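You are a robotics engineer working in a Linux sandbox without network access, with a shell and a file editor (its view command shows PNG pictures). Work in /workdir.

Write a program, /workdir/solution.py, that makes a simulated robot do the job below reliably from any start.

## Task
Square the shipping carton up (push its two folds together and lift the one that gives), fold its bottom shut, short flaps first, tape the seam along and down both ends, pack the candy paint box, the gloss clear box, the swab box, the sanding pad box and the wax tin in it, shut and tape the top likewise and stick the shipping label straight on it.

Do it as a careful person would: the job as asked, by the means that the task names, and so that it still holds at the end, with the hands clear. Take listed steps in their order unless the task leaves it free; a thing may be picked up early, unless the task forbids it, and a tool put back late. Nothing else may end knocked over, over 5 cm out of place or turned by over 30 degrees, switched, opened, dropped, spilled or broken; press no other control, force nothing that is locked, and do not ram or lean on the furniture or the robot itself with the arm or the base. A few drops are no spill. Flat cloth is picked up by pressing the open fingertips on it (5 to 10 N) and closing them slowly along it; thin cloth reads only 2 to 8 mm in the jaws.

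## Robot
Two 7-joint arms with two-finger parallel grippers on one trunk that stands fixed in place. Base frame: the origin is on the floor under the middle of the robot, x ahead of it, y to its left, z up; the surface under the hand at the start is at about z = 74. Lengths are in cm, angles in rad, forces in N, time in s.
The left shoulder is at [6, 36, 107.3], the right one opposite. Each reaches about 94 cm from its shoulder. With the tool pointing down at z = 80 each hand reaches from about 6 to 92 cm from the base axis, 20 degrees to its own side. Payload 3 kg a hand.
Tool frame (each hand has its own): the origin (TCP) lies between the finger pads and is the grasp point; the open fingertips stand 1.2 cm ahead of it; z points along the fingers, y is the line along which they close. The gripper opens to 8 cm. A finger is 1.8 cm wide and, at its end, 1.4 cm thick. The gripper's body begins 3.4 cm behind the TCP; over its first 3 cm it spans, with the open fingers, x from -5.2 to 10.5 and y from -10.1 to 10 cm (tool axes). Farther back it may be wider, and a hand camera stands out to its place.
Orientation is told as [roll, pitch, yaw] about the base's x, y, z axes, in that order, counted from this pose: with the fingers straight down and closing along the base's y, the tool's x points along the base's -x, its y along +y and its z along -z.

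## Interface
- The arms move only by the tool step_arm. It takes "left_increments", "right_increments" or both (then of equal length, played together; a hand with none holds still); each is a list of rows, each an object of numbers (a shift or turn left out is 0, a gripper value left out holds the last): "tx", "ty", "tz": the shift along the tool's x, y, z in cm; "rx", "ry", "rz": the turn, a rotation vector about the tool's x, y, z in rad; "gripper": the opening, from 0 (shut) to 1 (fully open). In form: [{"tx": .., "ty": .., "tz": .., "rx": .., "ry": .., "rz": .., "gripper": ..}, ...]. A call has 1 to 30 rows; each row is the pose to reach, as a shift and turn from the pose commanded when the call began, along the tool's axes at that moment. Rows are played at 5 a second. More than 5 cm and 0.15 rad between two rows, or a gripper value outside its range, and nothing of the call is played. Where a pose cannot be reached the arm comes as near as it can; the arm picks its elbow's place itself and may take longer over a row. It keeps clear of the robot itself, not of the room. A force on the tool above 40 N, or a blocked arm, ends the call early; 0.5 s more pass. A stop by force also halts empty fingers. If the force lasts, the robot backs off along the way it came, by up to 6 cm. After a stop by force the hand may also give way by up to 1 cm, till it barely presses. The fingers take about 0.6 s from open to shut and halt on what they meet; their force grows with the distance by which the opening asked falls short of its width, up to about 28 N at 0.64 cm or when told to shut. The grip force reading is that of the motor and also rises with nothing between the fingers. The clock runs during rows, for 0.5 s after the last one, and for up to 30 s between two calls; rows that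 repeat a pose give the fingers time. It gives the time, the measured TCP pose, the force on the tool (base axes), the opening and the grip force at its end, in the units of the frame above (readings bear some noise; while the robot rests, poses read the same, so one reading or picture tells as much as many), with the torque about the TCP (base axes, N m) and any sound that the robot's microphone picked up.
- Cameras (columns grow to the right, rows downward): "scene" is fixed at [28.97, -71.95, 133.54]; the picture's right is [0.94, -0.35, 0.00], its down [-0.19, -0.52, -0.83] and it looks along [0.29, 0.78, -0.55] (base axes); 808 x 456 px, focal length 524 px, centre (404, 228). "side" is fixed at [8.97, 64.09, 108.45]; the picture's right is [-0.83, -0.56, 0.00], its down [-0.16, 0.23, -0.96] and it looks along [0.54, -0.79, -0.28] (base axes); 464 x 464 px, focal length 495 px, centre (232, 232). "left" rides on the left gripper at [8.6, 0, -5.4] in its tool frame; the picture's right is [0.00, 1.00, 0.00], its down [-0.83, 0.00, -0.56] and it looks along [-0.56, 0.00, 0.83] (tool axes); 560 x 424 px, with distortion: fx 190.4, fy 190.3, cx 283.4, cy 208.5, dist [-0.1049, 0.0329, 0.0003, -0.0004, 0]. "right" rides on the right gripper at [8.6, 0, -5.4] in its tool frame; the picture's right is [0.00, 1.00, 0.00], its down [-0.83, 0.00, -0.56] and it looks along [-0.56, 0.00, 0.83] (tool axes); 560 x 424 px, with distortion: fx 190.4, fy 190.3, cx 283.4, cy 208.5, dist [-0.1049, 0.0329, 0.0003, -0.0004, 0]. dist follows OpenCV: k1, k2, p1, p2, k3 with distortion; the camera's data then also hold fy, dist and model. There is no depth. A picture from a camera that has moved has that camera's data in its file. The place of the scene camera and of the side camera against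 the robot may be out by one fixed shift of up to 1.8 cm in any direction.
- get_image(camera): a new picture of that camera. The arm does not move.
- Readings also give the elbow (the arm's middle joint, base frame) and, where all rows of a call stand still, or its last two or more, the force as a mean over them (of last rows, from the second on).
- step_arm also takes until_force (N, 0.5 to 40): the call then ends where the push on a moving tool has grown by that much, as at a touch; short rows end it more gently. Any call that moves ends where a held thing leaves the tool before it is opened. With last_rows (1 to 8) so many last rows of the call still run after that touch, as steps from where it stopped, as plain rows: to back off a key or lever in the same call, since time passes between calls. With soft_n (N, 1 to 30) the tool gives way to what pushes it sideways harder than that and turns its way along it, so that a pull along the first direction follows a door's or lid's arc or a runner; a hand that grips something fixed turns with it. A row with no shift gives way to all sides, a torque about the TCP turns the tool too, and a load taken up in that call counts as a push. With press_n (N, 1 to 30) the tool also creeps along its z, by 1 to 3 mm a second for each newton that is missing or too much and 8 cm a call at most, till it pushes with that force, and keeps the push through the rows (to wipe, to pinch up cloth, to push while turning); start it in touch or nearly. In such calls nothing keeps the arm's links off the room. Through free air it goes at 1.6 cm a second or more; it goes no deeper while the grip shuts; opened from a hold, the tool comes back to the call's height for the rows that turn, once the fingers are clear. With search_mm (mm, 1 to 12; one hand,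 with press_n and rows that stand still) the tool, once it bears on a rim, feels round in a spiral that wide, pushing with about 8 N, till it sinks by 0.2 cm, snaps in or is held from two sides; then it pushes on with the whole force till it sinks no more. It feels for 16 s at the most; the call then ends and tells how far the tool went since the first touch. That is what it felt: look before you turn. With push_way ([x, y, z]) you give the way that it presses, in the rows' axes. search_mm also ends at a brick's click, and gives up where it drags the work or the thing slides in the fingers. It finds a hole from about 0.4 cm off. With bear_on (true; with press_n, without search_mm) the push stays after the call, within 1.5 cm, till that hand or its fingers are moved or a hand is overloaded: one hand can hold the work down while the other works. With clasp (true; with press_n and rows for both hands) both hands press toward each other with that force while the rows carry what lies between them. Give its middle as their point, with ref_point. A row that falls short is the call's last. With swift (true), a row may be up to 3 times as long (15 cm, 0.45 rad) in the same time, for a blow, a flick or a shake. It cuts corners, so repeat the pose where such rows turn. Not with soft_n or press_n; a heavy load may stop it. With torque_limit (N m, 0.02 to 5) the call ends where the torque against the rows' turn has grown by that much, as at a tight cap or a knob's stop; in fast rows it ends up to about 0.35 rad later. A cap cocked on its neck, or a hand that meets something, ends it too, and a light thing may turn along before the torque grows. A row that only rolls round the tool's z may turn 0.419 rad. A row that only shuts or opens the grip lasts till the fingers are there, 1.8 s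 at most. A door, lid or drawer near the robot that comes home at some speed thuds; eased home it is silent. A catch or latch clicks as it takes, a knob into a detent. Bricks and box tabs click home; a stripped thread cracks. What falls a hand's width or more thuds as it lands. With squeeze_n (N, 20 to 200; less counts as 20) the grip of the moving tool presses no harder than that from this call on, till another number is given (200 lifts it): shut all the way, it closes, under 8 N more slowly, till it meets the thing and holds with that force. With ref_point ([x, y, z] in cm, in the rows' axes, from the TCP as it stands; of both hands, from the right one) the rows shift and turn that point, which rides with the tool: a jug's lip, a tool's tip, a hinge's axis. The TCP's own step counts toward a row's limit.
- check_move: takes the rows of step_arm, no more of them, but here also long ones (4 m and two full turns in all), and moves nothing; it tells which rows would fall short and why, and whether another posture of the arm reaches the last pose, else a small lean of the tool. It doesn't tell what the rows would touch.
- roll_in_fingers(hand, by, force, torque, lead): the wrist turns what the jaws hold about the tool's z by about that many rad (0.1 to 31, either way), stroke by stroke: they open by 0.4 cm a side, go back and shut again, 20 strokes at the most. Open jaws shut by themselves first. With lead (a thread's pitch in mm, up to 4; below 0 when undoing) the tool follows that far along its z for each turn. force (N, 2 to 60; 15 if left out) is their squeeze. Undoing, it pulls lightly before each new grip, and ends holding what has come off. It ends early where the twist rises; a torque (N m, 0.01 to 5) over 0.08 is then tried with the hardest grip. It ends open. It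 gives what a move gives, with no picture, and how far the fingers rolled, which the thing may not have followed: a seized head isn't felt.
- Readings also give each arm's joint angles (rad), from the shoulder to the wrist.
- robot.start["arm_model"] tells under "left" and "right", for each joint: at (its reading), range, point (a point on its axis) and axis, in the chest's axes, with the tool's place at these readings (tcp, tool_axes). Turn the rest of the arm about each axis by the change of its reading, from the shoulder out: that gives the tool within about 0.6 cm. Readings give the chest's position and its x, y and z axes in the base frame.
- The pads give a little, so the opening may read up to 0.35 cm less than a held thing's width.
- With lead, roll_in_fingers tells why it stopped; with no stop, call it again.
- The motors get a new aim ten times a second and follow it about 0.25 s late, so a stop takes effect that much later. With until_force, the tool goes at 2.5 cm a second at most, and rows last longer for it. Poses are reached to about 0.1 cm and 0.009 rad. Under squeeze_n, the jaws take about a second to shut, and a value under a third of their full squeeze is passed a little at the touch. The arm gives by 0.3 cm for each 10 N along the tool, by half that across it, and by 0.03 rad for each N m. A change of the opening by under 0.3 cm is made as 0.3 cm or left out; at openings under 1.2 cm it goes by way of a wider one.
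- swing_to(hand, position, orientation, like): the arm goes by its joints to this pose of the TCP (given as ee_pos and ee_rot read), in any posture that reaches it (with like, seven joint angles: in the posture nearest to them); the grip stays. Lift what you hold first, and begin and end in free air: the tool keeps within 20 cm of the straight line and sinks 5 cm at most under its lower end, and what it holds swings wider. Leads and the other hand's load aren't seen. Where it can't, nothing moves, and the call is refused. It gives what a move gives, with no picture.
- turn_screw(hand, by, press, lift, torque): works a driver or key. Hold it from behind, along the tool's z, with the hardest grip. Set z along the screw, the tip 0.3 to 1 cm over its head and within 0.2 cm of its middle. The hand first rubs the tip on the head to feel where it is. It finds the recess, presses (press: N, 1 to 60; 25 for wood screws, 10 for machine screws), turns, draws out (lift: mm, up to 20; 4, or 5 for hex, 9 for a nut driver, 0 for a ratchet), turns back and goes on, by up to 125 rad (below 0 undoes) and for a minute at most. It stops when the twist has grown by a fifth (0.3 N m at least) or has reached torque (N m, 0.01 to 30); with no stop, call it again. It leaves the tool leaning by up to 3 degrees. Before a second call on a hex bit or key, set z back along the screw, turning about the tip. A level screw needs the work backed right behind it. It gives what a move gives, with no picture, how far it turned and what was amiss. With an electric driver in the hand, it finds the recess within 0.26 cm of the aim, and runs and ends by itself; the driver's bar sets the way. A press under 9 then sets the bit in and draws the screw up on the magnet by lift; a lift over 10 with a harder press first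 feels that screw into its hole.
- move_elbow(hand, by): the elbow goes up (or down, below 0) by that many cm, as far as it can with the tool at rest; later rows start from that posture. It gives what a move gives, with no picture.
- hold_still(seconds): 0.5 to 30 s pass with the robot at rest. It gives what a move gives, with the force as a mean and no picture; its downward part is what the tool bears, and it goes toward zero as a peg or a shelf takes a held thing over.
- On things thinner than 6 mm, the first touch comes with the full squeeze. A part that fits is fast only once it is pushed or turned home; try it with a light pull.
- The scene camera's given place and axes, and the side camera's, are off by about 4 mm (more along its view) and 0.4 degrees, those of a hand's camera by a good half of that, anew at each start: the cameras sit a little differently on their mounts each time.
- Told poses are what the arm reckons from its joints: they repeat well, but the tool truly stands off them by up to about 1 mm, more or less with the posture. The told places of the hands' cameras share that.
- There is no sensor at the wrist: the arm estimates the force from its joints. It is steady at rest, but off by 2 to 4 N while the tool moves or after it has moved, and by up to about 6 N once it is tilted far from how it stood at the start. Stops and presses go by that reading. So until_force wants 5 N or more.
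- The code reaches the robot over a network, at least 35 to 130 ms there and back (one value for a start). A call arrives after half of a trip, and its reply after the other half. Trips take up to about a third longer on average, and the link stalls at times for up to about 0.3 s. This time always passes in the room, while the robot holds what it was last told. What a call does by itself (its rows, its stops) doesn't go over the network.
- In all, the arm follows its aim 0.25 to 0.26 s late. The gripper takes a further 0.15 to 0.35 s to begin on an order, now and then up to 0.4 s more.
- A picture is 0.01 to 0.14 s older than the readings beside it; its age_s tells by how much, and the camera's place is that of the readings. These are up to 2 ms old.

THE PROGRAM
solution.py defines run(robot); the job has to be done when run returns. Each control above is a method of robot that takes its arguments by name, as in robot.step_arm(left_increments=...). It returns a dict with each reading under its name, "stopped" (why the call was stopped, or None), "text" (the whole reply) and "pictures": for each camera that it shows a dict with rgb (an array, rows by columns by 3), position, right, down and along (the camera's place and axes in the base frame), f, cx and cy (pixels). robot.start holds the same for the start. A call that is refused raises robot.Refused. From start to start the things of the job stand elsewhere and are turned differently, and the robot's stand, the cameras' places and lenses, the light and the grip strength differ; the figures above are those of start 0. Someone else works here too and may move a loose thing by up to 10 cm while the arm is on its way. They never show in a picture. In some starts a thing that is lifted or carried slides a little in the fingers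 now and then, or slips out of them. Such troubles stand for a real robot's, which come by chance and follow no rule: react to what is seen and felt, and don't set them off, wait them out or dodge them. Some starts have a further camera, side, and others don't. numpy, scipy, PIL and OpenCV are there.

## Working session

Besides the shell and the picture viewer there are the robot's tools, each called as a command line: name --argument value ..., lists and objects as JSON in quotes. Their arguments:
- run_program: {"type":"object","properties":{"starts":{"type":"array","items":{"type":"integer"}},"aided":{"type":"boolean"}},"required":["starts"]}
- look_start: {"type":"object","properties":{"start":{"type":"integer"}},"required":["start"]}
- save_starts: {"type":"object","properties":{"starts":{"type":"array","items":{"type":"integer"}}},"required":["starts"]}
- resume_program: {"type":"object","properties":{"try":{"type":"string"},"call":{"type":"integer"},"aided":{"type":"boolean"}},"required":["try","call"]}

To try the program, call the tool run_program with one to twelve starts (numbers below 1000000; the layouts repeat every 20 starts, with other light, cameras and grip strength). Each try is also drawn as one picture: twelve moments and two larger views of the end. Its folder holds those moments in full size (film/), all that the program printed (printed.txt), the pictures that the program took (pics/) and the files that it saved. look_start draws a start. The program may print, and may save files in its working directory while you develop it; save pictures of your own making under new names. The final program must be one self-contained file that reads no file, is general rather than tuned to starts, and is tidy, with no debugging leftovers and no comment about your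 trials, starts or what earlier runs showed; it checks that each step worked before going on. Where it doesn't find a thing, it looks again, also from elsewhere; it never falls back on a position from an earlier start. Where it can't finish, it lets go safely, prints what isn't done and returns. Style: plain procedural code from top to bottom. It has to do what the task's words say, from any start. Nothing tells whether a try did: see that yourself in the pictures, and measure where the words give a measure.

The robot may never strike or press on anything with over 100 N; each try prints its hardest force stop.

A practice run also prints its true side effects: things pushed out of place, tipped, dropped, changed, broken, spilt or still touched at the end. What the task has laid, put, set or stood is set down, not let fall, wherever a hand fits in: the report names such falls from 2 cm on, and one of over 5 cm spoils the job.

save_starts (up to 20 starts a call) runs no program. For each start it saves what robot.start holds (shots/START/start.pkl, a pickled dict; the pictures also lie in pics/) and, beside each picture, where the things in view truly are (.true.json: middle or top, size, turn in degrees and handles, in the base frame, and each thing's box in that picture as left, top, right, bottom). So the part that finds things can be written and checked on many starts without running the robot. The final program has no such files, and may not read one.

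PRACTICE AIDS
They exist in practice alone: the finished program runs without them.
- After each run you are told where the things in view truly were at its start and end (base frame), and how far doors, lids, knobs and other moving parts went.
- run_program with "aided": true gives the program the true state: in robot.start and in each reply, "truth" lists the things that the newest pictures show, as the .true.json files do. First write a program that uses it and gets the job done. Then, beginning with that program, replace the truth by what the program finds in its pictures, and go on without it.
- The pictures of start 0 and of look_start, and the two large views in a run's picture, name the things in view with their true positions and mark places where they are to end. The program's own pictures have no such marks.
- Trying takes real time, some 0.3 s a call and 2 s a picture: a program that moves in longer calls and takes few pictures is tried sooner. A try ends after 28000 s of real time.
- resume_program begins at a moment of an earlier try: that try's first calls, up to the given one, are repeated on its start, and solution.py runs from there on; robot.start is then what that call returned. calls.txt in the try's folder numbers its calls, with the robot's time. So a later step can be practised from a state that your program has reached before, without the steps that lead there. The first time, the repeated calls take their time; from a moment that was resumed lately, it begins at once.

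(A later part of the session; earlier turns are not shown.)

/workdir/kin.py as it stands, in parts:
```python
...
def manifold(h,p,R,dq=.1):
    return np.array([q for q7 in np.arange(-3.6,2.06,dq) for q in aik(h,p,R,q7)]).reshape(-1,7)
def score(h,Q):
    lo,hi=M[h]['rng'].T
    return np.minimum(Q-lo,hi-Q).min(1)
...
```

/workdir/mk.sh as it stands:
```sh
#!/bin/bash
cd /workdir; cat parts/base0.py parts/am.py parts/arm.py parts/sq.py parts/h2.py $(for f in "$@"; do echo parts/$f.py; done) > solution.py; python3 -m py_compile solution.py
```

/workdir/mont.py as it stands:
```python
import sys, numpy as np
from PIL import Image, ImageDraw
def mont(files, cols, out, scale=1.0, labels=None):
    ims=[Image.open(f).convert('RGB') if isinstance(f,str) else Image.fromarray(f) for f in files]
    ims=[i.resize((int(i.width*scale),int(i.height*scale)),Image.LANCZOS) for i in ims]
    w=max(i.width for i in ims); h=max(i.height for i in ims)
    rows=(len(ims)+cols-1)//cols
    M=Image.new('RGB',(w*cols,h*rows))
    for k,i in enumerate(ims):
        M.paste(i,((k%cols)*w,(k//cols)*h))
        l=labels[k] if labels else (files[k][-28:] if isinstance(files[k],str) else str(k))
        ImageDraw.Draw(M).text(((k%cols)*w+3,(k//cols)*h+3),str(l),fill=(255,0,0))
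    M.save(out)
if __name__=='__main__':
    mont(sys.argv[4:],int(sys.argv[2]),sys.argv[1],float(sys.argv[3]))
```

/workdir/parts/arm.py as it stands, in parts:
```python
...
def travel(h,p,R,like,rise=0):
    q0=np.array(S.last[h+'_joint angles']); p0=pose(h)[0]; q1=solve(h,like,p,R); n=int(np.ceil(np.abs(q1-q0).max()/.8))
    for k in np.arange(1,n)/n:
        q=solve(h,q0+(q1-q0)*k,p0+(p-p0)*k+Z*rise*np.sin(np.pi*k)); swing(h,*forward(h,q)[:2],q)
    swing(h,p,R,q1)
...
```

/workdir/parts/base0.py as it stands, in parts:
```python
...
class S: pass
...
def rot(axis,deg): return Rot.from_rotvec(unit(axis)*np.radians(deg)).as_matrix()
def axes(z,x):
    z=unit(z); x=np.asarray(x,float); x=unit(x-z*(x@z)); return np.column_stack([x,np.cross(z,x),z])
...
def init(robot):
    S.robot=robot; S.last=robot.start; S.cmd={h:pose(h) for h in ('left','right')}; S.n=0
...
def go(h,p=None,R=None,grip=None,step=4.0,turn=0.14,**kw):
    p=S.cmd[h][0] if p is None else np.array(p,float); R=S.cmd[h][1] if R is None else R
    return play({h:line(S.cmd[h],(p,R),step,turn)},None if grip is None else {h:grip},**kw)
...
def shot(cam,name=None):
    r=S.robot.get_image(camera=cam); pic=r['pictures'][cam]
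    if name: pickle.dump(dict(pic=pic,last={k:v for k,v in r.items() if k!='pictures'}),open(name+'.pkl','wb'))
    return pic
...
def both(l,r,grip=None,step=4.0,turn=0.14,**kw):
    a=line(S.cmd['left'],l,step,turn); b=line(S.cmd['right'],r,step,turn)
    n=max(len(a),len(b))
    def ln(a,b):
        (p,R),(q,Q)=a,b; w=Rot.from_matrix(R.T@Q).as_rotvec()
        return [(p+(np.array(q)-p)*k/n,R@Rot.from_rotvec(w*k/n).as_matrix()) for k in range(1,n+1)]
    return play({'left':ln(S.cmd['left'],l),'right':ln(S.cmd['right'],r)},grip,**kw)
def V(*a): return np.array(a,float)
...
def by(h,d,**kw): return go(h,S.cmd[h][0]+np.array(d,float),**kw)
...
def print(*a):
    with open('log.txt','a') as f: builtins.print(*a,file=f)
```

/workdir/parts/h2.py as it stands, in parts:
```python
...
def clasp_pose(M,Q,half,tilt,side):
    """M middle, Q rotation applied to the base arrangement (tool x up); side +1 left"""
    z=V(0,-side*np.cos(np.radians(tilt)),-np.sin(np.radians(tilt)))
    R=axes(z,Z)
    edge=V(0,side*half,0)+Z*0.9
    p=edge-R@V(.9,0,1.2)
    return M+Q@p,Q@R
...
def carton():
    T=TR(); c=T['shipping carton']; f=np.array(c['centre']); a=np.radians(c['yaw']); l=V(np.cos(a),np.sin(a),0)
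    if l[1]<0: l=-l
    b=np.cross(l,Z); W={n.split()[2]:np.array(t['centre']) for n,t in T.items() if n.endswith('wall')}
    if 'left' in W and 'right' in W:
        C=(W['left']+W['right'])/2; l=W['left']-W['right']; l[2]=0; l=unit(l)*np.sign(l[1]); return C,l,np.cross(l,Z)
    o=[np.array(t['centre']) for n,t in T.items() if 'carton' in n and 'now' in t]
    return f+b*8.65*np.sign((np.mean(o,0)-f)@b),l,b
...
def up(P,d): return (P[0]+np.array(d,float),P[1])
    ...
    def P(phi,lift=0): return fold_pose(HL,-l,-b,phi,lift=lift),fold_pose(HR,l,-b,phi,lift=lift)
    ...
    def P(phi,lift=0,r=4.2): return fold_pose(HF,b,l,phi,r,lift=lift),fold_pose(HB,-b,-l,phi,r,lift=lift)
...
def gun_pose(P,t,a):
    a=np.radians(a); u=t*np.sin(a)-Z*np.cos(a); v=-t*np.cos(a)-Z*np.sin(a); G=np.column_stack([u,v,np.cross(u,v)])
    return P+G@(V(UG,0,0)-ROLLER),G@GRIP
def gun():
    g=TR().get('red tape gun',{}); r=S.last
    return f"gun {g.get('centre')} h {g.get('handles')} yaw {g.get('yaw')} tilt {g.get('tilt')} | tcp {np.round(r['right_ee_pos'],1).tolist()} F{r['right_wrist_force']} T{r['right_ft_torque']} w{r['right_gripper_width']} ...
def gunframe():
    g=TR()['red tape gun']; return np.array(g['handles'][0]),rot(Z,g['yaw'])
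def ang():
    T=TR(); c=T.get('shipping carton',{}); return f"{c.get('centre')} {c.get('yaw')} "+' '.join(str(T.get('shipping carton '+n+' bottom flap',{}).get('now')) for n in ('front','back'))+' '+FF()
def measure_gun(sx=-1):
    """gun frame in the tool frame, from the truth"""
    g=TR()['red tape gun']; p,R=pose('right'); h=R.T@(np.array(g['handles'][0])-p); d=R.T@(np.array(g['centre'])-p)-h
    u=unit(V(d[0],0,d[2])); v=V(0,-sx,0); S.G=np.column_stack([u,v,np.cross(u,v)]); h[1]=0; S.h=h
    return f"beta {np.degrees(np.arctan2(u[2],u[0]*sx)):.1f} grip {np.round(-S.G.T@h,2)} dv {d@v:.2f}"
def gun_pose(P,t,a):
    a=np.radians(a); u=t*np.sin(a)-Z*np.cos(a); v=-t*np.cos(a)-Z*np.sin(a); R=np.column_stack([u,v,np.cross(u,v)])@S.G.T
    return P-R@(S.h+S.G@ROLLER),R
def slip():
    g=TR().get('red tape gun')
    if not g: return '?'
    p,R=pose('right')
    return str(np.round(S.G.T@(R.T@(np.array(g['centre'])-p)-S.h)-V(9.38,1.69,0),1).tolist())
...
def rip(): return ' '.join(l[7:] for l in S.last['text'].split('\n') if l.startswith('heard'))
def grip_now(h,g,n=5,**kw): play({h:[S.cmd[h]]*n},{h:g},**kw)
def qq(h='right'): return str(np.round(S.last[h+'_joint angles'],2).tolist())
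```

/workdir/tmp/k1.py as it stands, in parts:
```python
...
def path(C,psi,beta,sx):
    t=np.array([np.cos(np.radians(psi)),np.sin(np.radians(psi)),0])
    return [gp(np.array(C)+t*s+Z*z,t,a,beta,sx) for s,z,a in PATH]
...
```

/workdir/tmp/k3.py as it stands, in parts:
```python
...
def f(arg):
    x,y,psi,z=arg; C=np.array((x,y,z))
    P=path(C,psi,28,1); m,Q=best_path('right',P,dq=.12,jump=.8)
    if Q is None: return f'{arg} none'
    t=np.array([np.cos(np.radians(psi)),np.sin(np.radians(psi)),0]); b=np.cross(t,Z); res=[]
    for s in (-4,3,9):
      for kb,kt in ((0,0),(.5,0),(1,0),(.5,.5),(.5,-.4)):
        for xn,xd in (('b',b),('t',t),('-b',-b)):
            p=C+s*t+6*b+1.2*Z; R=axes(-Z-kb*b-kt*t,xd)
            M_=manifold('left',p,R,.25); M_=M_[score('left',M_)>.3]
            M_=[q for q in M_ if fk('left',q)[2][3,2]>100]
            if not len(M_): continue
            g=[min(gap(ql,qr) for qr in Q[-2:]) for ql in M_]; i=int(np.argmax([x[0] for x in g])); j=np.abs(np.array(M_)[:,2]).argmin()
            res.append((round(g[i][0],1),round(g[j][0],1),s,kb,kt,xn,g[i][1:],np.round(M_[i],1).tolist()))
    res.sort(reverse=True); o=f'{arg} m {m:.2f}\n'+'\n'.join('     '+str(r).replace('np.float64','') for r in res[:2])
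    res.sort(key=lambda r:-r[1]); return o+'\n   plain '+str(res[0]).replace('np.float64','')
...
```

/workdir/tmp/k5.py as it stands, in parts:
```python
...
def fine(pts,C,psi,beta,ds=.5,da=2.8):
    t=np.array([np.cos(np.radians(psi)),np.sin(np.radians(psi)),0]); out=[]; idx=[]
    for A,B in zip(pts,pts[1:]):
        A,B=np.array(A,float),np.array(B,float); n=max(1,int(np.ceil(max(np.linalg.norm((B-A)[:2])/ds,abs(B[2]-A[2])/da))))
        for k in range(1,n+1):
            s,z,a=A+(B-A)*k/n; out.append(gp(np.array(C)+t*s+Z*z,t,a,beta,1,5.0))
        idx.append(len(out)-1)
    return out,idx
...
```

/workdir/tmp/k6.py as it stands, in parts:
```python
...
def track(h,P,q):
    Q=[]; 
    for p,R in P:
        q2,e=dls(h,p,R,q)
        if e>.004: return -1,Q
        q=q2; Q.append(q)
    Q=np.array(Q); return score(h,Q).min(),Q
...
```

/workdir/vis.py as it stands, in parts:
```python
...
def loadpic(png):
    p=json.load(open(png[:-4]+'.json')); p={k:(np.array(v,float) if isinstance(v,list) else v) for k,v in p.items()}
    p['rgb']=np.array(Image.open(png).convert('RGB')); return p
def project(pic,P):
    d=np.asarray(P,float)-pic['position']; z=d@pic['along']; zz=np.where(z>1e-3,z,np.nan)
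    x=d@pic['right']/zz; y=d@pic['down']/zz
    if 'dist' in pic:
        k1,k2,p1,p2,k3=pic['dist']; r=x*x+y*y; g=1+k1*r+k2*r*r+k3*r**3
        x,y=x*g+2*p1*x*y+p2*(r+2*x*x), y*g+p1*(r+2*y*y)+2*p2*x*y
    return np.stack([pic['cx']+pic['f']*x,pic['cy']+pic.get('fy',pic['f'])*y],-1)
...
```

```bash
cd /workdir; ls shots/15 shots/15/pics; ./py - <<'E'
from vis import *
ims=[]
for s in (15,1,4,7,9,11):
    p=loadpic(f'shots/{s}/pics/000_scene.png') if glob.glob(f'shots/{s}/pics/000_scene.png') else loadpic(glob.glob(f'shots/{s}/pics/*scene.png')[0])
    im=p['rgb'].copy()
    for x,z,c in ((73,74,(255,0,0)),(78,74,(0,0,255)),(78,90,(0,255,255)),(85,102,(255,0,255))):
        q=project(p,np.array([[x,y,z] for y in np.linspace(-18,24,8)]));
        if np.isfinite(q).all(): cv2.polylines(im,[q.astype(np.int32)],False,c,1)
    ims.append(cv2.resize(im,(646,365)))
mont(ims,2,'tmp/m1.png')
E
```

```text
shots/15:
pics
start.pkl

shots/15/pics:
000_left.json
000_left.png
000_left.true.json
000_right.json
000_right.png
000_right.true.json
000_scene.json
000_scene.png
000_scene.true.json
000_side.json
000_side.png
000_side.true.json
```

View /workdir/tmp/m1.png

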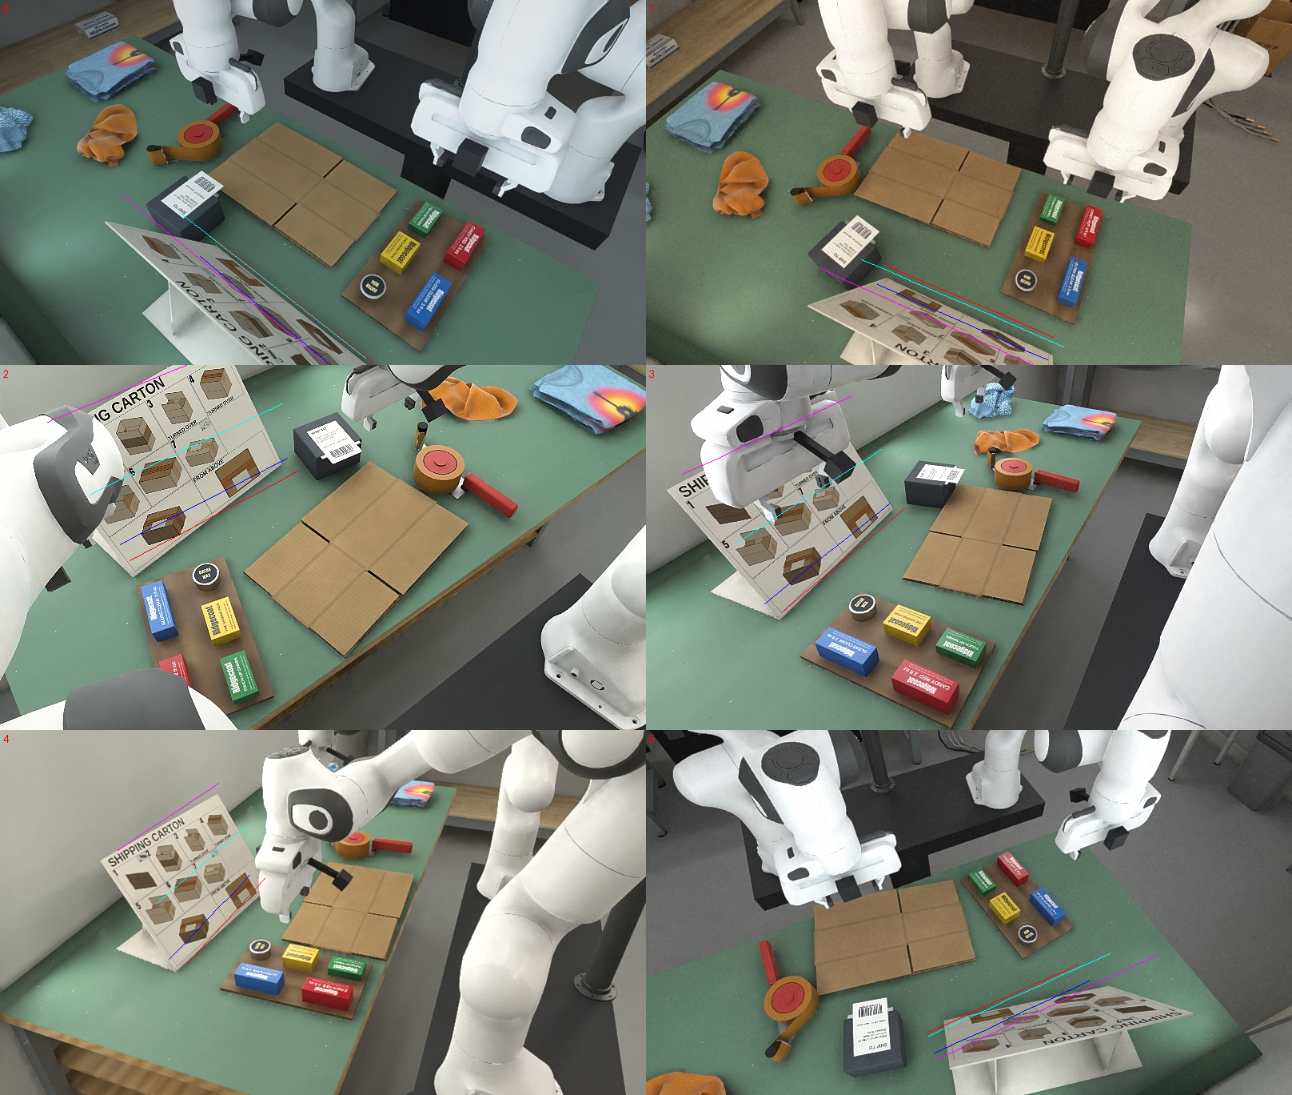

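```bash
cd /workdir; ./py - <<'E'
import json,glob,numpy as np
def corners(c,yaw,a,b):
    t=np.radians(yaw); u=np.array([np.cos(t),np.sin(t)]); v=np.array([-u[1],u[0]]); return np.array([c[:2]+i*a/2*u+j*b/2*v for i in(1,-1) for j in(1,-1)])
for s in range(14):
    T={}
    for f in glob.glob(f'shots/{s}/pics/*.true.json'):
        d=json.load(open(f)); d=d if isinstance(d,list) else d.get('things',d)
        for t in d: T[t['name']]=t
    if s==0: print({k:v for k,v in T['shipping label'].items()},T['goods board'],T['shipping carton'])
    def g(n): t=T.get(n); return f"{t['centre']} {t.get('yaw')}" if t else '-'
    L=T['shipping label']; k=corners(np.array(L['centre']),L['yaw'],7.6,11.4); k=k[k[:,0].argsort()][:2]; k=k[k[:,1].argmax()]
    B=T.get('goods board'); kb=corners(np.array(B['centre']),B['yaw'],18,31) if B else np.zeros((4,2)); kb=kb[kb[:,1].argsort()][:2]
    print(s,'C',g('shipping carton'),'| lab',g('shipping label'),k.round(1),'| board',g('goods board'),kb.round(0).tolist(),'| gun',T['red tape gun']['handles'][0][:2],T['red tape gun']['yaw'])
E
```

```text
{'name': 'shipping label', 'centre': [68.5, -29.9, 81.5], 'size': [7.6, 11.4, 0.0], 'yaw': -95.0, 'tilt': 0, 'foot_top_z': [81.4, 81.6], 'box': [-88, 221, -31, 251]} {'name': 'goods board', 'centre': [51.0, 19.5, 74.4], 'size': [18.0, 31.0, 0.8], 'yaw': -90.0, 'tilt': 0, 'foot_top_z': [74.0, 74.8], 'box': [96, -53, 280, 191]} {'name': 'shipping carton', 'centre': [53.0, -6.8, 74.2], 'size': [24.0, 10.1, 0.4], 'yaw': -113.0, 'tilt': 0, 'foot_top_z': [74.0, 74.3], 'box': [-75, 21, 138, 170]}Traceback (most recent call last):
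  File "<stdin>", line 13, in <module>
KeyError: 'red tape gun'
```

```bash
cd /workdir; cat > tmp/lay.py <<'E'
import json,glob,numpy as np
def corners(c,yaw,a,b):
    t=np.radians(yaw); u=np.array([np.cos(t),np.sin(t)]); v=np.array([-u[1],u[0]]); return np.array([c[:2]+i*a/2*u+j*b/2*v for i in(1,-1) for j in(1,-1)])
for s in range(14):
    T={}
    for f in glob.glob(f'shots/{s}/pics/*.true.json'):
        d=json.load(open(f)); d=d if isinstance(d,list) else d.get('things',d)
        for t in d: T[t['name']]=t
    def g(n): t=T.get(n); return f"{t['centre'][:2]} {t.get('yaw')}" if t else '-'
    L=T['shipping label']; k=corners(np.array(L['centre']),L['yaw'],7.6,11.4); k=k[k[:,0].argsort()][:2]; k=k[k[:,1].argmax()]
    B=T.get('goods board'); kb=corners(np.array(B['centre']),B['yaw'],18,31) if B else np.zeros((4,2)); kb=kb[kb[:,1].argsort()][:2]
    G=T.get('red tape gun')
    print(s,'C',g('shipping carton'),'| lab',g('shipping label'),k.round(1),'| board',g('goods board'),kb.round(0).tolist(),'| gun',(G['handles'][0][:2],G['yaw']) if G else '-')
E
./py tmp/lay.py
```

```text
0 C [53.0, -6.8] -113.0 | lab [68.5, -29.9] -95.0 [ 63.2 -25.6] | board [51.0, 19.5] -90.0 [[36.0, 10.0], [66.0, 11.0]] | gun -
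1 C [43.8, -8.6] -90.0 | lab [71.4, -27.0] -104.0 [ 66.8 -21.9] | board [51.7, 19.2] -91.0 [[67.0, 10.0], [36.0, 10.0]] | gun ([41.1, -45.9], -1.0)
2 C [45.4, -9.1] -97.0 | lab [69.0, -29.8] -84.0 [ 62.9 -26.6] | board [51.0, 19.7] -101.0 [[64.0, 8.0], [34.0, 14.0]] | gun -
3 C [46.2, -11.1] -90.0 | lab [67.9, -29.1] -97.0 [ 62.7 -24.6] | board [48.3, 19.0] -83.0 [[34.0, 8.0], [65.0, 12.0]] | gun -
4 C [45.7, -8.4] -78.0 | lab [69.7, -26.8] -96.0 [ 64.4 -22.4] | board [48.8, 19.6] -104.0 [[62.0, 7.0], [32.0, 15.0]] | gun ([39.8, -47.5], 6.0)
5 C [47.5, -3.6] -87.0 | lab [69.6, -28.5] -98.0 [ 64.5 -23.9] | board [51.7, 19.6] -90.0 [[36.0, 11.0], [67.0, 11.0]] | gun -
6 C [46.6, -7.7] -93.0 | lab [68.8, -28.1] -102.0 [ 64.  -23.2] | board [50.7, 18.5] -87.0 [[36.0, 9.0], [67.0, 10.0]] | gun -
7 C [47.8, -11.1] -78.0 | lab [68.6, -29.7] -75.0 [ 62.1 -27.5] | board [47.6, 19.1] -87.0 [[33.0, 9.0], [64.0, 11.0]] | gun ([41.3, -48.9], -2.0)
8 C [43.8, -7.2] -95.0 | lab [71.5, -27.8] -78.0 [ 65.1 -25.3] | board - [[0.0, 0.0], [0.0, 0.0]] | gun ([41.1, -48.6], 11.0)
9 C [44.2, -4.5] -88.0 | lab [69.8, -27.3] -103.0 [ 65.1 -22.3] | board [47.8, 19.3] -88.0 [[33.0, 10.0], [64.0, 11.0]] | gun ([41.3, -47.1], 4.0)
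10 C [44.8, -7.5] -96.0 | lab [66.9, -27.2] -95.0 [ 61.6 -22.9] | board [50.1, 18.9] -97.0 [[64.0, 8.0], [34.0, 12.0]] | gun ([41.5, -46.7], -6.0)
11 C [45.3, -7.9] -100.0 | lab [68.3, -27.9] -104.0 [ 63.7 -22.8] | board [49.3, 19.1] -82.0 [[35.0, 8.0], [66.0, 12.0]] | gun -
12 C [46.5, -9.3] -91.0 | lab [68.6, -28.7] -83.0 [ 62.5 -25.6] | board [48.2, 20.0] -88.0 [[33.0, 10.0], [64.0, 12.0]] | gun ([40.9, -48.0], 4.0)
13 C [48.1, -6.5] -90.0 | lab [69.0, -28.0] -90.0 [ 63.3 -24.2] | board - [[0.0, 0.0], [0.0, 0.0]] | gun -
```

```bash
cd /workdir; cat > tmp/k7.py <<'E'
import sys; sys.path.insert(0,'tmp'); from k6 import *
def pts(a0,a1,a2,a3): return [(-13.25,-3.5,a0),(-13.25,-.6,a0),(-12,1.0,a1),(-3,1.0,a2),(12,1,a3),(13.3,-.8,-70),(13.3,-5.5,-70),(13.3,-5.5,-35)]
def f(arg):
    x,y,psi,z,*a=arg; P,idx=fine(pts(*a),(x,y,z),psi,35,1.5,5)
    M_=manifold('right',*P[0],.12); M_=M_[(score('right',M_)>.1)&(M_[:,1]>0)]
    r=[(track('right',P,q)[0],q) for q in M_]; r.sort(key=lambda x:-x[0])
    if not r or r[0][0]<0: return -1,f'{arg} none'
    Q=track('right',P,r[0][1])[1]; lo,hi=M['right']['rng'].T; D=np.minimum(Q-lo,hi-Q)
    return r[0][0],f'{arg} m {r[0][0]:.2f} n {sum(x[0]>.12 for x in r)} q0 {r[0][1]} jm {D.min(0)} qe {Q[idx[-2]]}'
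if __name__=='__main__':
  with Pool(2) as p:
    for x,y,psi in ((50.5,-11,95),(52,-10,95),(52,-10,90),(51,-10,100)):
      for z in (92.9,84.5):
        A=[(x,y,psi,z,a0,a1,a2,a3) for a0 in (42,52) for a1 in (25,40) for a2 in (-10,10,30) for a3 in (-25,-45)]
        r=sorted(p.map(f,A),reverse=True)
        for o in r[:2]: print(o[1])
E
time ./py tmp/k7.py
```

```text
(50.5, -11, 95, 92.9, 52, 25, 30, -45) m 0.32 n 5 q0 [-1.96  1.25  1.29  2.57 -1.95 -0.07  1.32] jm [0.78 0.48 0.39 0.32 0.76 0.47 0.33] qe [-1.42 -0.83  2.47  1.6  -0.94  1.26  0.91]
(50.5, -11, 95, 92.9, 52, 40, 30, -45) m 0.32 n 6 q0 [-1.95  1.22  1.29  2.54 -2.05 -0.09  1.44] jm [0.83 0.51 0.4  0.32 0.76 0.45 0.33] qe [-1.42 -0.84  2.47  1.6  -0.94  1.26  0.91]
(50.5, -11, 95, 84.5, 52, 25, -10, -45) m 0.30 n 7 q0 [-1.87  1.41  1.13  2.41 -2.49 -0.07  1.68] jm [0.92 0.32 0.41 0.3  0.37 0.5  0.31] qe [-1.42 -1.02  2.45  1.55 -0.84  1.19  0.97]
(50.5, -11, 95, 84.5, 52, 25, -10, -25) m 0.30 n 7 q0 [-1.87  1.41  1.13  2.41 -2.49 -0.07  1.68] jm [0.92 0.32 0.42 0.3  0.37 0.5  0.31] qe [-1.41 -1.03  2.44  1.55 -0.83  1.18  0.97]
(52, -10, 95, 92.9, 42, 25, 10, -25) m 0.37 n 5 q0 [-1.95  1.24  1.45  2.58 -2.07  0.12  1.44] jm [0.86 0.49 0.38 0.37 0.8  0.67 0.42] qe [-1.46 -0.88  2.48  1.53 -0.93  1.26  0.88]
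(52, -10, 95, 92.9, 52, 40, 10, -45) m 0.37 n 6 q0 [-1.91  1.29  1.3   2.52 -2.06 -0.03  1.44] jm [0.9  0.44 0.39 0.37 0.8  0.53 0.44] qe [-1.46 -0.88  2.47  1.53 -0.93  1.25  0.88]
(52, -10, 95, 84.5, 42, 25, -10, -45) m 0.33 n 6 q0 [-1.85  1.35  1.26  2.48 -2.49  0.11  1.68] jm [0.99 0.38 0.49 0.34 0.37 0.68 0.33] qe [-1.4  -1.1   2.37  1.48 -0.75  1.15  0.91]
(52, -10, 95, 84.5, 42, 25, -10, -25) m 0.33 n 6 q0 [-1.85  1.35  1.26  2.48 -2.49  0.11  1.68] jm [0.99 0.38 0.5  0.34 0.37 0.68 0.33] qe [-1.39 -1.11  2.36  1.48 -0.74  1.15  0.9 ]
(52, -10, 90, 92.9, 52, 40, 10, -45) m 0.31 n 5 q0 [-2.03  1.36  1.35  2.6  -2.31  0.08  1.68] jm [0.8  0.37 0.32 0.32 0.55 0.64 0.31] qe [-1.57 -0.94  2.54  1.37 -0.9   1.35  0.84]
(52, -10, 90, 92.9, 52, 40, 10, -25) m 0.31 n 5 q0 [-2.03  1.36  1.35  2.6  -2.31  0.08  1.68] jm [0.8  0.37 0.34 0.32 0.55 0.64 0.31] qe [-1.56 -0.95  2.52  1.37 -0.88  1.35  0.83]
(52, -10, 90, 84.5, 42, 25, -10, -45) m 0.26 n 5 q0 [-1.99  1.44  1.27  2.61 -2.55  0.25  1.68] jm [0.87 0.29 0.88 0.26 0.32 0.82 0.33] qe [ 0.72  1.17  0.74  1.27 -1.88  1.94  1.01]
(52, -10, 90, 84.5, 42, 25, -10, -25) m 0.26 n 5 q0 [-1.99  1.44  1.27  2.61 -2.55  0.25  1.68] jm [0.87 0.29 0.88 0.26 0.32 0.82 0.33] qe [ 0.72  1.17  0.74  1.27 -1.88  1.94  1.01]
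(51, -10, 100, 92.9, 42, 25, 30, -45) m 0.40 n 6 q0 [-1.86  1.11  1.4   2.54 -1.81 -0.03  1.2 ] jm [0.9  0.61 0.41 0.4  0.8  0.47 0.41] qe [-1.36 -0.79  2.45  1.69 -1.    1.2   0.94]
(51, -10, 100, 92.9, 42, 40, 30, -45) m 0.39 n 7 q0 [-1.84  1.05  1.38  2.51 -1.89 -0.09  1.32] jm [0.97 0.61 0.44 0.39 0.8  0.42 0.43] qe [-1.33 -0.8   2.42  1.69 -0.97  1.18  0.93]
(51, -10, 100, 84.5, 42, 25, -10, -45) m 0.36 n 7 q0 [-1.76  1.28  1.22  2.4  -2.36 -0.    1.56] jm [1.05 0.44 0.49 0.36 0.51 0.56 0.39] qe [-1.31 -1.01  2.38  1.64 -0.84  1.09  0.98]
(51, -10, 100, 84.5, 42, 25, -10, -25) m 0.36 n 7 q0 [-1.76  1.28  1.22  2.4  -2.36 -0.    1.56] jm [1.05 0.44 0.5  0.36 0.51 0.56 0.37] qe [-1.3  -1.02  2.36  1.64 -0.83  1.08  0.98]
real	1m6.587s
user	2m9.416s
sys	0m0.203s
```

```bash
cd /workdir; cat > tmp/k8.py <<'E'
import sys; sys.path.insert(0,'tmp'); from k6 import *
def rz(d): return Rot.from_rotvec([0,0,np.radians(d)]).as_matrix()
for be in (20,28,35):
  b=np.radians(be)
  for H,yaw in (((41.1,-45.9),-1),((39.8,-47.5),6),((41.1,-48.6),11),((41.5,-46.7),-6)):
    G=rz(yaw); R=G@axes(X*np.sin(b)-Z*np.cos(b),X); p=np.r_[H,76.9]+G@[5,0,1]
    P=[(p+Z*h,R) for h in np.linspace(0,12,7)]
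    M_=manifold('right',p,R,.12); M_=M_[(score('right',M_)>.1)&(M_[:,1]>0)]
    r=[(track('right',P,q)[0],q) for q in M_]; r.sort(key=lambda x:-x[0])
    for m,q in [x for x in r if x[1][4]<0][:1]+[x for x in r if x[1][4]>0][:1]: print(be,H,yaw,round(m,2),q,track('right',P,q)[1][-1] if m>0 else '')
C=np.array((51,-10,92.9)); t=rz(100)@X; b=np.cross(t,Z)
from k7 import pts
for z,a,q0 in ((92.9,(45,28,25,-45),[-1.85,1.1,1.38,2.52,-1.85,-0.05,1.26]),(84.5,(45,28,-5,-45),[-1.76,1.28,1.2,2.38,-2.36,-0.05,1.56])):
    C[2]=z; P,idx=fine(pts(*a),C,100,35,1,3); q0=dls('right',*P[0],q0,it=30)[0]; m,Q=track('right',P,q0); print(z,m,q0,np.abs(np.diff(Q,axis=0)).max())
    for i in idx: print('   ',Q[i],fk('right',Q[i])[2][[3,5]].round().tolist())
    res=[]
    for s in (-4,3,9):
      for kb,kt in ((0,0),(.5,0),(1,0),(.5,.5),(.5,-.4)):
        for xn,xd in (('b',b),('t',t),('-b',-b)):
            p=C+s*t+6*b+1.2*Z; R=axes(-Z-kb*b-kt*t,xd)
            M_=manifold('left',p,R,.25); M_=M_[score('left',M_)>.3]
            M_=[q for q in M_ if fk('left',q)[2][3,2]>100 and q[1]>0]
            if not len(M_): continue
            g=[min(gap(ql,Q[i]) for i in idx[-3:-1]) for ql in M_]; i=int(np.argmax([x[0] for x in g]))
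            res.append((round(g[i][0],1),round(gap(M_[i],Q[-1])[0],1),s,kb,kt,xn,g[i][1:],np.round(M_[i],2).tolist()))
    res.sort(reverse=True)
    for r in res[:5]+[r for r in res if r[3]==0][:2]+[r for r in res if r[3]==.5][:2]: print(str(r).replace('np.float64',''))
E
./py tmp/k8.py
```

```text
20 (41.1, -45.9) -1 0.3 [-1.82  1.06  1.13  2.61 -2.03  0.68 -2.16] [-2.11  0.9   1.57  2.73 -1.55  0.68 -2.4 ]
20 (41.1, -45.9) -1 0.24 [ 1.21  0.93 -1.14  2.62  2.04  0.76  1.56] [ 1.59  0.76 -1.64  2.73  1.57  0.72  1.83]
20 (39.8, -47.5) 6 0.28 [-1.92  1.13  1.14  2.63 -2.01  0.7  -2.4 ] [-2.19  1.    1.57  2.76 -1.54  0.73 -2.61]
20 (39.8, -47.5) 6 0.28 [ 1.24  1.02 -1.2   2.66  2.05  0.91  1.44] [ 1.55  0.92 -1.67  2.76  1.62  0.93  1.67]
20 (41.1, -48.6) 11 0.33 [-2.01  1.37  1.18  2.61 -1.99  0.88 -2.64] [-2.16  1.29  1.55  2.71 -1.61  0.98 -2.74]
20 (41.1, -48.6) 11 0.33 [ 1.14  0.93 -1.17  2.61  1.99  0.87  1.32] [ 1.49  0.8  -1.66  2.71  1.56  0.87  1.57]
20 (41.5, -46.7) -6 0.32 [-1.77  0.97  1.1   2.58 -2.02  0.62 -2.04] [-2.11  0.77  1.57  2.72 -1.51  0.59 -2.33]
20 (41.5, -46.7) -6 0.22 [-0.21  0.41  0.06  2.38  2.49 -0.01  0.6 ] [-1.25  0.27  1.12  2.37  2.51 -0.36  0.48]
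28 (41.1, -45.9) -1 0.43 [-1.54  0.73  0.93  2.53 -2.43  0.32 -1.56] [-1.68  0.16  1.14  2.59 -2.11 -0.13 -1.56]
28 (41.1, -45.9) -1 0.37 [ 0.92  0.6  -0.94  2.59  2.31  0.51  1.08] [ 1.12 -0.08 -1.16  2.67  1.84 -0.05  1.25]
28 (39.8, -47.5) 6 0.38 [-1.57  0.72  0.9   2.52 -2.47  0.22 -1.68] [-1.71  0.19  1.11  2.57 -2.23 -0.19 -1.62]
28 (39.8, -47.5) 6 0.28 [ 0.69  0.46 -0.81  2.61  2.26  0.48  0.84] [ 0.77 -0.14 -0.87  2.76  1.59  0.    1.32]
28 (41.1, -48.6) 11 0.32 [-1.45  0.7   0.81  2.44 -2.5   0.11 -1.68] [-1.45  0.22  0.85  2.48 -2.31 -0.26 -1.61]
28 (41.1, -48.6) 11 0.3 [-0.62  0.38  0.35  2.46  2.41  0.15  0.24] [-0.97 -0.1   0.81  2.73  1.53  0.23  1.33]
28 (41.5, -46.7) -6 0.43 [-1.49  0.69  0.9   2.52 -2.44  0.32 -1.44] [-1.58  0.13  1.04  2.57 -2.11 -0.12 -1.47]
28 (41.5, -46.7) -6 0.39 [ 0.96  0.67 -0.98  2.58  2.31  0.53  1.2 ] [ 1.24 -0.02 -1.3   2.65  1.86 -0.04  1.31]
35 (41.1, -45.9) -1 0.31 [-1.84  1.07  1.06  2.61 -2.54  0.54 -1.8 ] [-2.11  0.71  1.47  2.72 -2.09  0.31 -1.92]
35 (41.1, -45.9) -1 0.35 [ 1.    0.66 -1.01  2.64  2.49  0.66  0.96] [ 1.8   0.16 -1.89  2.69  2.17  0.2   0.99]
35 (39.8, -47.5) 6 0.32 [-1.86  1.02  1.02  2.59 -2.54  0.4  -1.92] [-2.1   0.57  1.4   2.69 -2.14  0.09 -1.97]
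35 (39.8, -47.5) 6 0.35 [ 0.77  0.5  -0.91  2.66  2.4   0.65  0.72] [ 0.92 -0.17 -1.11  2.66  2.22  0.05  0.6 ]
35 (41.1, -48.6) 11 0.39 [-1.81  1.01  0.99  2.52 -2.47  0.31 -2.04] [-1.98  0.52  1.28  2.62 -2.1  -0.02 -2.06]
35 (41.1, -48.6) 11 0.35 [ 0.73  0.52 -0.9   2.63  2.3   0.69  0.72] [ 0.9  -0.14 -1.09  2.68  1.92  0.12  0.83]
35 (41.5, -46.7) -6 0.32 [-1.82  1.02  1.06  2.6  -2.55  0.56 -1.68] [-2.1   0.67  1.48  2.71 -2.11  0.32 -1.8 ]
35 (41.5, -46.7) -6 0.35 [ 1.03  0.73 -1.03  2.63  2.51  0.65  1.08] [ 1.59  0.25 -1.68  2.68  2.17  0.23  1.12]
92.9 0.3408366538474132 [-1.83  1.1   1.33  2.51 -1.83 -0.11  1.23] 0.09809948136787291
    [-1.82  0.93  1.34  2.51 -1.73 -0.24  1.25] [[7.0, -64.0, 125.0], [39.0, -54.0, 104.0]]
    [-1.96  0.94  1.72  2.59 -1.81  0.1   1.32] [[4.0, -62.0, 127.0], [39.0, -49.0, 113.0]]
    [-1.8   1.    1.87  2.63 -2.02  0.37  1.66] [[8.0, -62.0, 126.0], [39.0, -40.0, 117.0]]
    [-1.32 -0.25  2.39  1.99 -1.17  1.08  1.17] [[8.0, -21.0, 136.0], [28.0, 9.0, 121.0]]
    [-1.37 -0.69  2.48  1.7  -1.05  1.25  0.9 ] [[6.0, -10.0, 128.0], [25.0, 20.0, 111.0]]
    [-1.4  -0.77  2.5   1.68 -1.03  1.22  0.96] [[6.0, -9.0, 125.0], [25.0, 20.0, 106.0]]
    [-1.35 -0.25  2.36  2.1  -1.21  0.91  1.39] [[9.0, -22.0, 136.0], [29.0, 6.0, 118.0]]
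((3.7), (-3.7), 9, 0, 0, 'b', (2, 5), [0.68, 0.34, -0.05, 1.97, 0.02, 0.84, -2.35])
((3.1), (2.8), 9, 0.5, 0, '-b', (2, 5), [-0.12, 0.71, 0.83, 1.63, -0.17, 1.33, 0.9])
((3.1), (-1.9), 3, 0, 0, '-b', (1, 2), [0.07, 0.59, 0.73, 1.75, -0.46, 0.98, 1.15])
((3.0), (2.7), 9, 0.5, 0, 'b', (1, 2), [0.06, 0.61, 0.59, 1.63, -0.0, 1.32, -2.35])
((3.0), (-2.4), 3, 0, 0, 'b', (1, 2), [0.28, 0.51, 0.47, 1.77, -0.28, 0.93, -2.1])
((3.7), (-3.7), 9, 0, 0, 'b', (2, 5), [0.68, 0.34, -0.05, 1.97, 0.02, 0.84, -2.35])
((3.1), (-1.9), 3, 0, 0, '-b', (1, 2), [0.07, 0.59, 0.73, 1.75, -0.46, 0.98, 1.15])
((3.1), (2.8), 9, 0.5, 0, '-b', (2, 5), [-0.12, 0.71, 0.83, 1.63, -0.17, 1.33, 0.9])
((3.0), (2.7), 9, 0.5, 0, 'b', (1, 2), [0.06, 0.61, 0.59, 1.63, -0.0, 1.32, -2.35])
84.5 0.36269351981043885 [-1.74  1.31  1.18  2.37 -2.36 -0.05  1.56] 0.14249153470784037
    [-1.75  1.26  1.21  2.39 -2.32 -0.07  1.58] [[8.0, -68.0, 114.0], [41.0, -56.0, 97.0]]
    [-1.81  1.1   1.49  2.55 -2.31  0.19  1.62] [[7.0, -66.0, 121.0], [40.0, -50.0, 107.0]]
    [-1.52  0.71  1.99  2.65 -2.03  0.79  1.7 ] [[14.0, -54.0, 133.0], [36.0, -25.0, 118.0]]
    [-1.13 -0.53  2.13  2.04 -1.01  0.85  1.24] [[4.0, -15.0, 132.0], [28.0, 10.0, 114.0]]
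    [-1.27 -0.93  2.33  1.68 -0.86  1.1   0.94] [[3.0, -7.0, 122.0], [25.0, 20.0, 102.0]]
    [-1.31 -1.02  2.37  1.64 -0.84  1.08  0.98] [[4.0, -6.0, 119.0], [25.0, 20.0, 98.0]]
    [-1.15 -0.58  2.11  2.12 -1.04  0.64  1.47] [[4.0, -14.0, 132.0], [29.0, 7.0, 110.0]]
((6.1), (-1.0), 3, 0, 0, '-b', (2, 5), [0.21, 0.68, 0.54, 1.78, -0.46, 0.81, 1.15])
((6.0), (4.4), 9, 0.5, 0, 'b', (2, 5), [0.07, 0.75, 0.57, 1.66, -0.07, 1.17, -2.35])
((6.0), (3.9), 9, 0.5, 0, 't', (1, 2), [0.19, 0.7, 0.42, 1.66, 0.04, 1.17, -0.85])
((5.8), (-1.4), 3, 0, 0, 'b', (1, 2), [0.39, 0.63, 0.33, 1.79, -0.28, 0.77, -2.1])
((5.7), (3.4), 9, 0.5, 0, '-b', (1, 2), [0.33, 0.67, 0.26, 1.66, 0.16, 1.18, 0.65])
((6.1), (-1.0), 3, 0, 0, '-b', (2, 5), [0.21, 0.68, 0.54, 1.78, -0.46, 0.81, 1.15])
((5.8), (-1.4), 3, 0, 0, 'b', (1, 2), [0.39, 0.63, 0.33, 1.79, -0.28, 0.77, -2.1])
((6.0), (4.4), 9, 0.5, 0, 'b', (2, 5), [0.07, 0.75, 0.57, 1.66, -0.07, 1.17, -2.35])
((6.0), (3.9), 9, 0.5, 0, 't', (1, 2), [0.19, 0.7, 0.42, 1.66, 0.04, 1.17, -0.85])
```

```bash
cd /workdir; cat > parts/t5.py <<'E'
def run(robot):
    init(robot); shot('side'); C,l,b=carton(); print(C,l,ang())
    both(up(S.cmd['left'],(0,25,3)),up(S.cmd['right'],(0,-25,3)))
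    M=V(C[0],C[1],88); Q=np.column_stack([b,l,Z])
    L=clasp_pose(M,Q,17,12,1); R=clasp_pose(M,Q,17,12,-1)
    travel('left',L[0]+Z*14+l*4,L[1],[0.49,0.2,0.08,2.32,1.76,0.88,0.68]); travel('right',R[0]+Z*14-l*4,R[1],[0.03,0.06,-0.39,2.44,1.05,1.45,0.59])
    both(L,R,{'left':.7,'right':.7}); both(clasp_pose(M,Q,12,12,1),clasp_pose(M,Q,12,12,-1),step=1); print(ang())
    def K(M,Q,h=12): return clasp_pose(M,Q,h,12,1),clasp_pose(M,Q,h,12,-1)
    both(*K(M+Z,Q)); M2=V(51,-10,88); Q2=rot(Z,10)
    both(*K(M2+Z,Q2),step=2,turn=.05); both(*K(M2,Q2),step=.5); both(*K(M2,Q2,16),step=2); print(ang(),qq('left'),qq())
    both(*[up(p,Z*18) for p in K(M2,Q2,18)]); shot('side'); print(ang()); C,l,b=carton(); C[2]=92.9; print(C,l)
    be=np.radians(35); R=axes(V(np.sin(be),0,-np.cos(be)),X)
    travel('right',V(46.5,-48,92),R,[-2.08,0.62,1.4,2.68,-2.1,0.15,-1.92],rise=8); shot('right'); print(qq())
    H,G=gunframe(); R=G@R; p=H+G@V(5.0,0,1.1)
    go('right',p+Z*8,R,grip=.55); go('right',p,step=1.5); print(gun(),qq()); shot('right')
    grip_now('right',0); print(gun()); by('right',(0,0,12),step=1); shot('right'); print(gun(),measure_gun(1),qq())
    def G(s,z,a): return gun_pose(C+l*s+Z*z,l,a)
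    travel('right',*G(-19,3,45),[-1.9,1.0,1.4,2.45,-1.9,-0.1,1.3],rise=8); shot('right'); print(measure_gun(1),qq())
    RL=axes(-Z*np.cos(.4)-l*np.sin(.4),l); tip=C+l*9.5
    travel('left',tip+Z*14-RL[:,2]*1.2,RL,[0.47,-0.03,0.2,2.18,0.38,0.7,-0.89]); print(qq('left'))
    for h in (6,1,.3,0,-.2):
        go('left',tip+Z*h-RL[:,2]*1.2,step=1); print(h,ang())
    go('right',*G(-15,-3.5,45)); shot('right'); print(measure_gun(1),qq()); go('right',*G(-14.2,-3.5,45))
    for s in np.arange(-13.9,-12.3,.15):
        go('right',*G(s,-3.5,45),step=.3); print(round(s,2),rip(),ang(),slip(),S.last['right_ft_torque'])
        if rip(): break
    def run_(pts):
        for s,z,a in pts:
            ok=go('right',*G(s,z,a),step=.5,turn=.05); print(round(s,2),z,a,rip(),'|',ang(),slip(),qq())
            if not ok: raise SystemExit
    s+=.2
    run_([(s,-3.5,45),(s,-2,45),(s,-.6,45),(s+.15,.2,40),(s+.55,.75,34),(-12,1.0,28),(-8,1.0,27),(-3,1.0,25)])
    by('left',(0,0,1.5),step=.5); by('left',(0,3,8)); print('left off',ang()); go('left',V(58,42,112)); shot('scene')
    run_([(2,1.0,2),(7,1.0,-22),(12,1.0,-45),(12.9,.8,-52),(13.5,.2,-60),(13.65,-.8,-70)])
    shot('scene')
E
./mk.sh t5
```

```text
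(no output)
```

resume_program --try "018_start15" --call 143 --aided true

```text
start 15: the program ran to its end; ended at 380 s after 67 calls; force stops 0; side effects: pk gun is still touched; picture: runs/030_start15/film.png
truly, at the start (base frame, cm): shipping carton middle [48.1, -6.5, 74.2], turned -90.0 degrees; candy paint box middle [40.6, 25.0, 76.7], turned 0.0 degrees; shipping carton inside top [43.6, -6.5, 82.8], turned -90.0 degrees; gloss clear box middle [56.6, 25.0, 76.7], turned 0.0 degrees; swab box middle [39.1, 15.0, 75.9], turned 0.0 degrees; sanding pad box middle [50.4, 15.0, 76.3], turned 0.0 degrees; wax tin middle [60.8, 15.0, 76.1], turned -90.0 degrees; shipping label middle [69.0, -28.0, 81.5], turned -90.0 degrees; shipping carton back top flap middle [57.5, -23.5, 75.2], turned to 0.0 degrees (shut 90.0, open 0.0); shipping carton right top flap middle [57.1, -27.0, 74.5], turned to -0.0 degrees (shut 90.0, open 0.0); shipping carton back wall middle [48.1, -23.5, 75.2], turned to 178.0 degrees (shut 90.0, open 0.0); shipping carton right wall middle [48.1, -27.0, 74.5], turned to 2.0 degrees (shut 90.0, open 0.0); label feeder middle [71.6, -28.0, 77.7], turned -90.0 degrees; shipping carton back bottom flap middle [38.7, -23.5, 75.2], turned to 0.0 degrees (shut 90.0, open 0.0); red tape gun middle [50.6, -46.0, 76.9], turned 5.0 degrees; shipping carton right bottom flap middle [39.1, -27.0, 74.5], turned to -0.0 degrees (shut 90.0, open 0.0)
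truly, at the end (base frame, cm): shipping carton middle [42.5, -11.3, 87.6], turned -80.0 degrees; candy paint box middle [40.6, 25.0, 76.7], turned 0.0 degrees; shipping carton inside top [51.1, -9.8, 92.1], turned -80.0 degrees; gloss clear box middle [56.6, 25.0, 76.7], turned 0.0 degrees; swab box middle [39.1, 15.0, 75.9], turned 0.0 degrees; sanding pad box middle [50.6, 20.2, 76.3], turned -8.0 degrees; wax tin middle [60.8, 15.0, 76.1], turned -90.0 degrees; shipping label middle [69.0, -28.0, 81.5], turned -90.0 degrees; red tape gun middle [46.6, 15.1, 102.4], turned -82.0 degrees; shipping carton left wall middle [48.9, 2.2, 87.6], turned to 89.9 degrees (shut 90.0, open 0.0); shipping carton left bottom flap middle [49.7, -2.1, 92.3], turned to 89.8 degrees (shut 90.0, open 0.0); goods board middle [49.6, 19.5, 74.4], turned -90.0 degrees; shipping carton left top flap middle [48.9, 2.2, 78.7], turned to -0.0 degrees (shut 90.0, open 0.0); shipping carton front bottom flap middle [46.8, -10.6, 92.7], turned to 90.1 degrees (shut 90.0, open 0.0); shipping carton back bottom flap middle [55.4, -9.0, 92.7], turned to 90.1 degrees (shut 90.0, open 0.0); shipping carton back wall middle [59.6, -8.3, 87.6], turned to 90.1 degrees (shut 90.0, open 0.0)
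truly, parts that move: shipping carton back top flap turns from 90 (shut) to 0 (open) degrees: 0 at the start, 0 to 1 on the way, 1 at the end; shipping carton right top flap turns from 90 (shut) to 0 (open) degrees: -0 at the start, -0 to -0 on the way, -0 at the end; shipping carton back wall turns from 90 (shut) to 0 (open) degrees: 178 at the start, 90 to 178 on the way, 90.1 at the end; shipping carton right wall turns from 90 (shut) to 0 (open) degrees: 2 at the start, 2 to 90 on the way, 89.9 at the end; shipping carton back bottom flap turns from 90 (shut) to 0 (open) degrees: 0 at the start, 0 to 90.3 on the way, 90.1 at the end; shipping carton right bottom flap turns from 90 (shut) to 0 (open) degrees: -0 at the start, -0 to 91.1 on the way, 89.8 at the end; shipping carton front bottom flap turns from 90 (shut) to 0 (open) degrees: 47.6 at the start, 47 to 90.3 on the way, 90.1 at the end; shipping carton left bottom flap turns from 90 (shut) to 0 (open) degrees: 87.3 at the start, 87.1 to 91.1 on the way, 89.8 at the end
```

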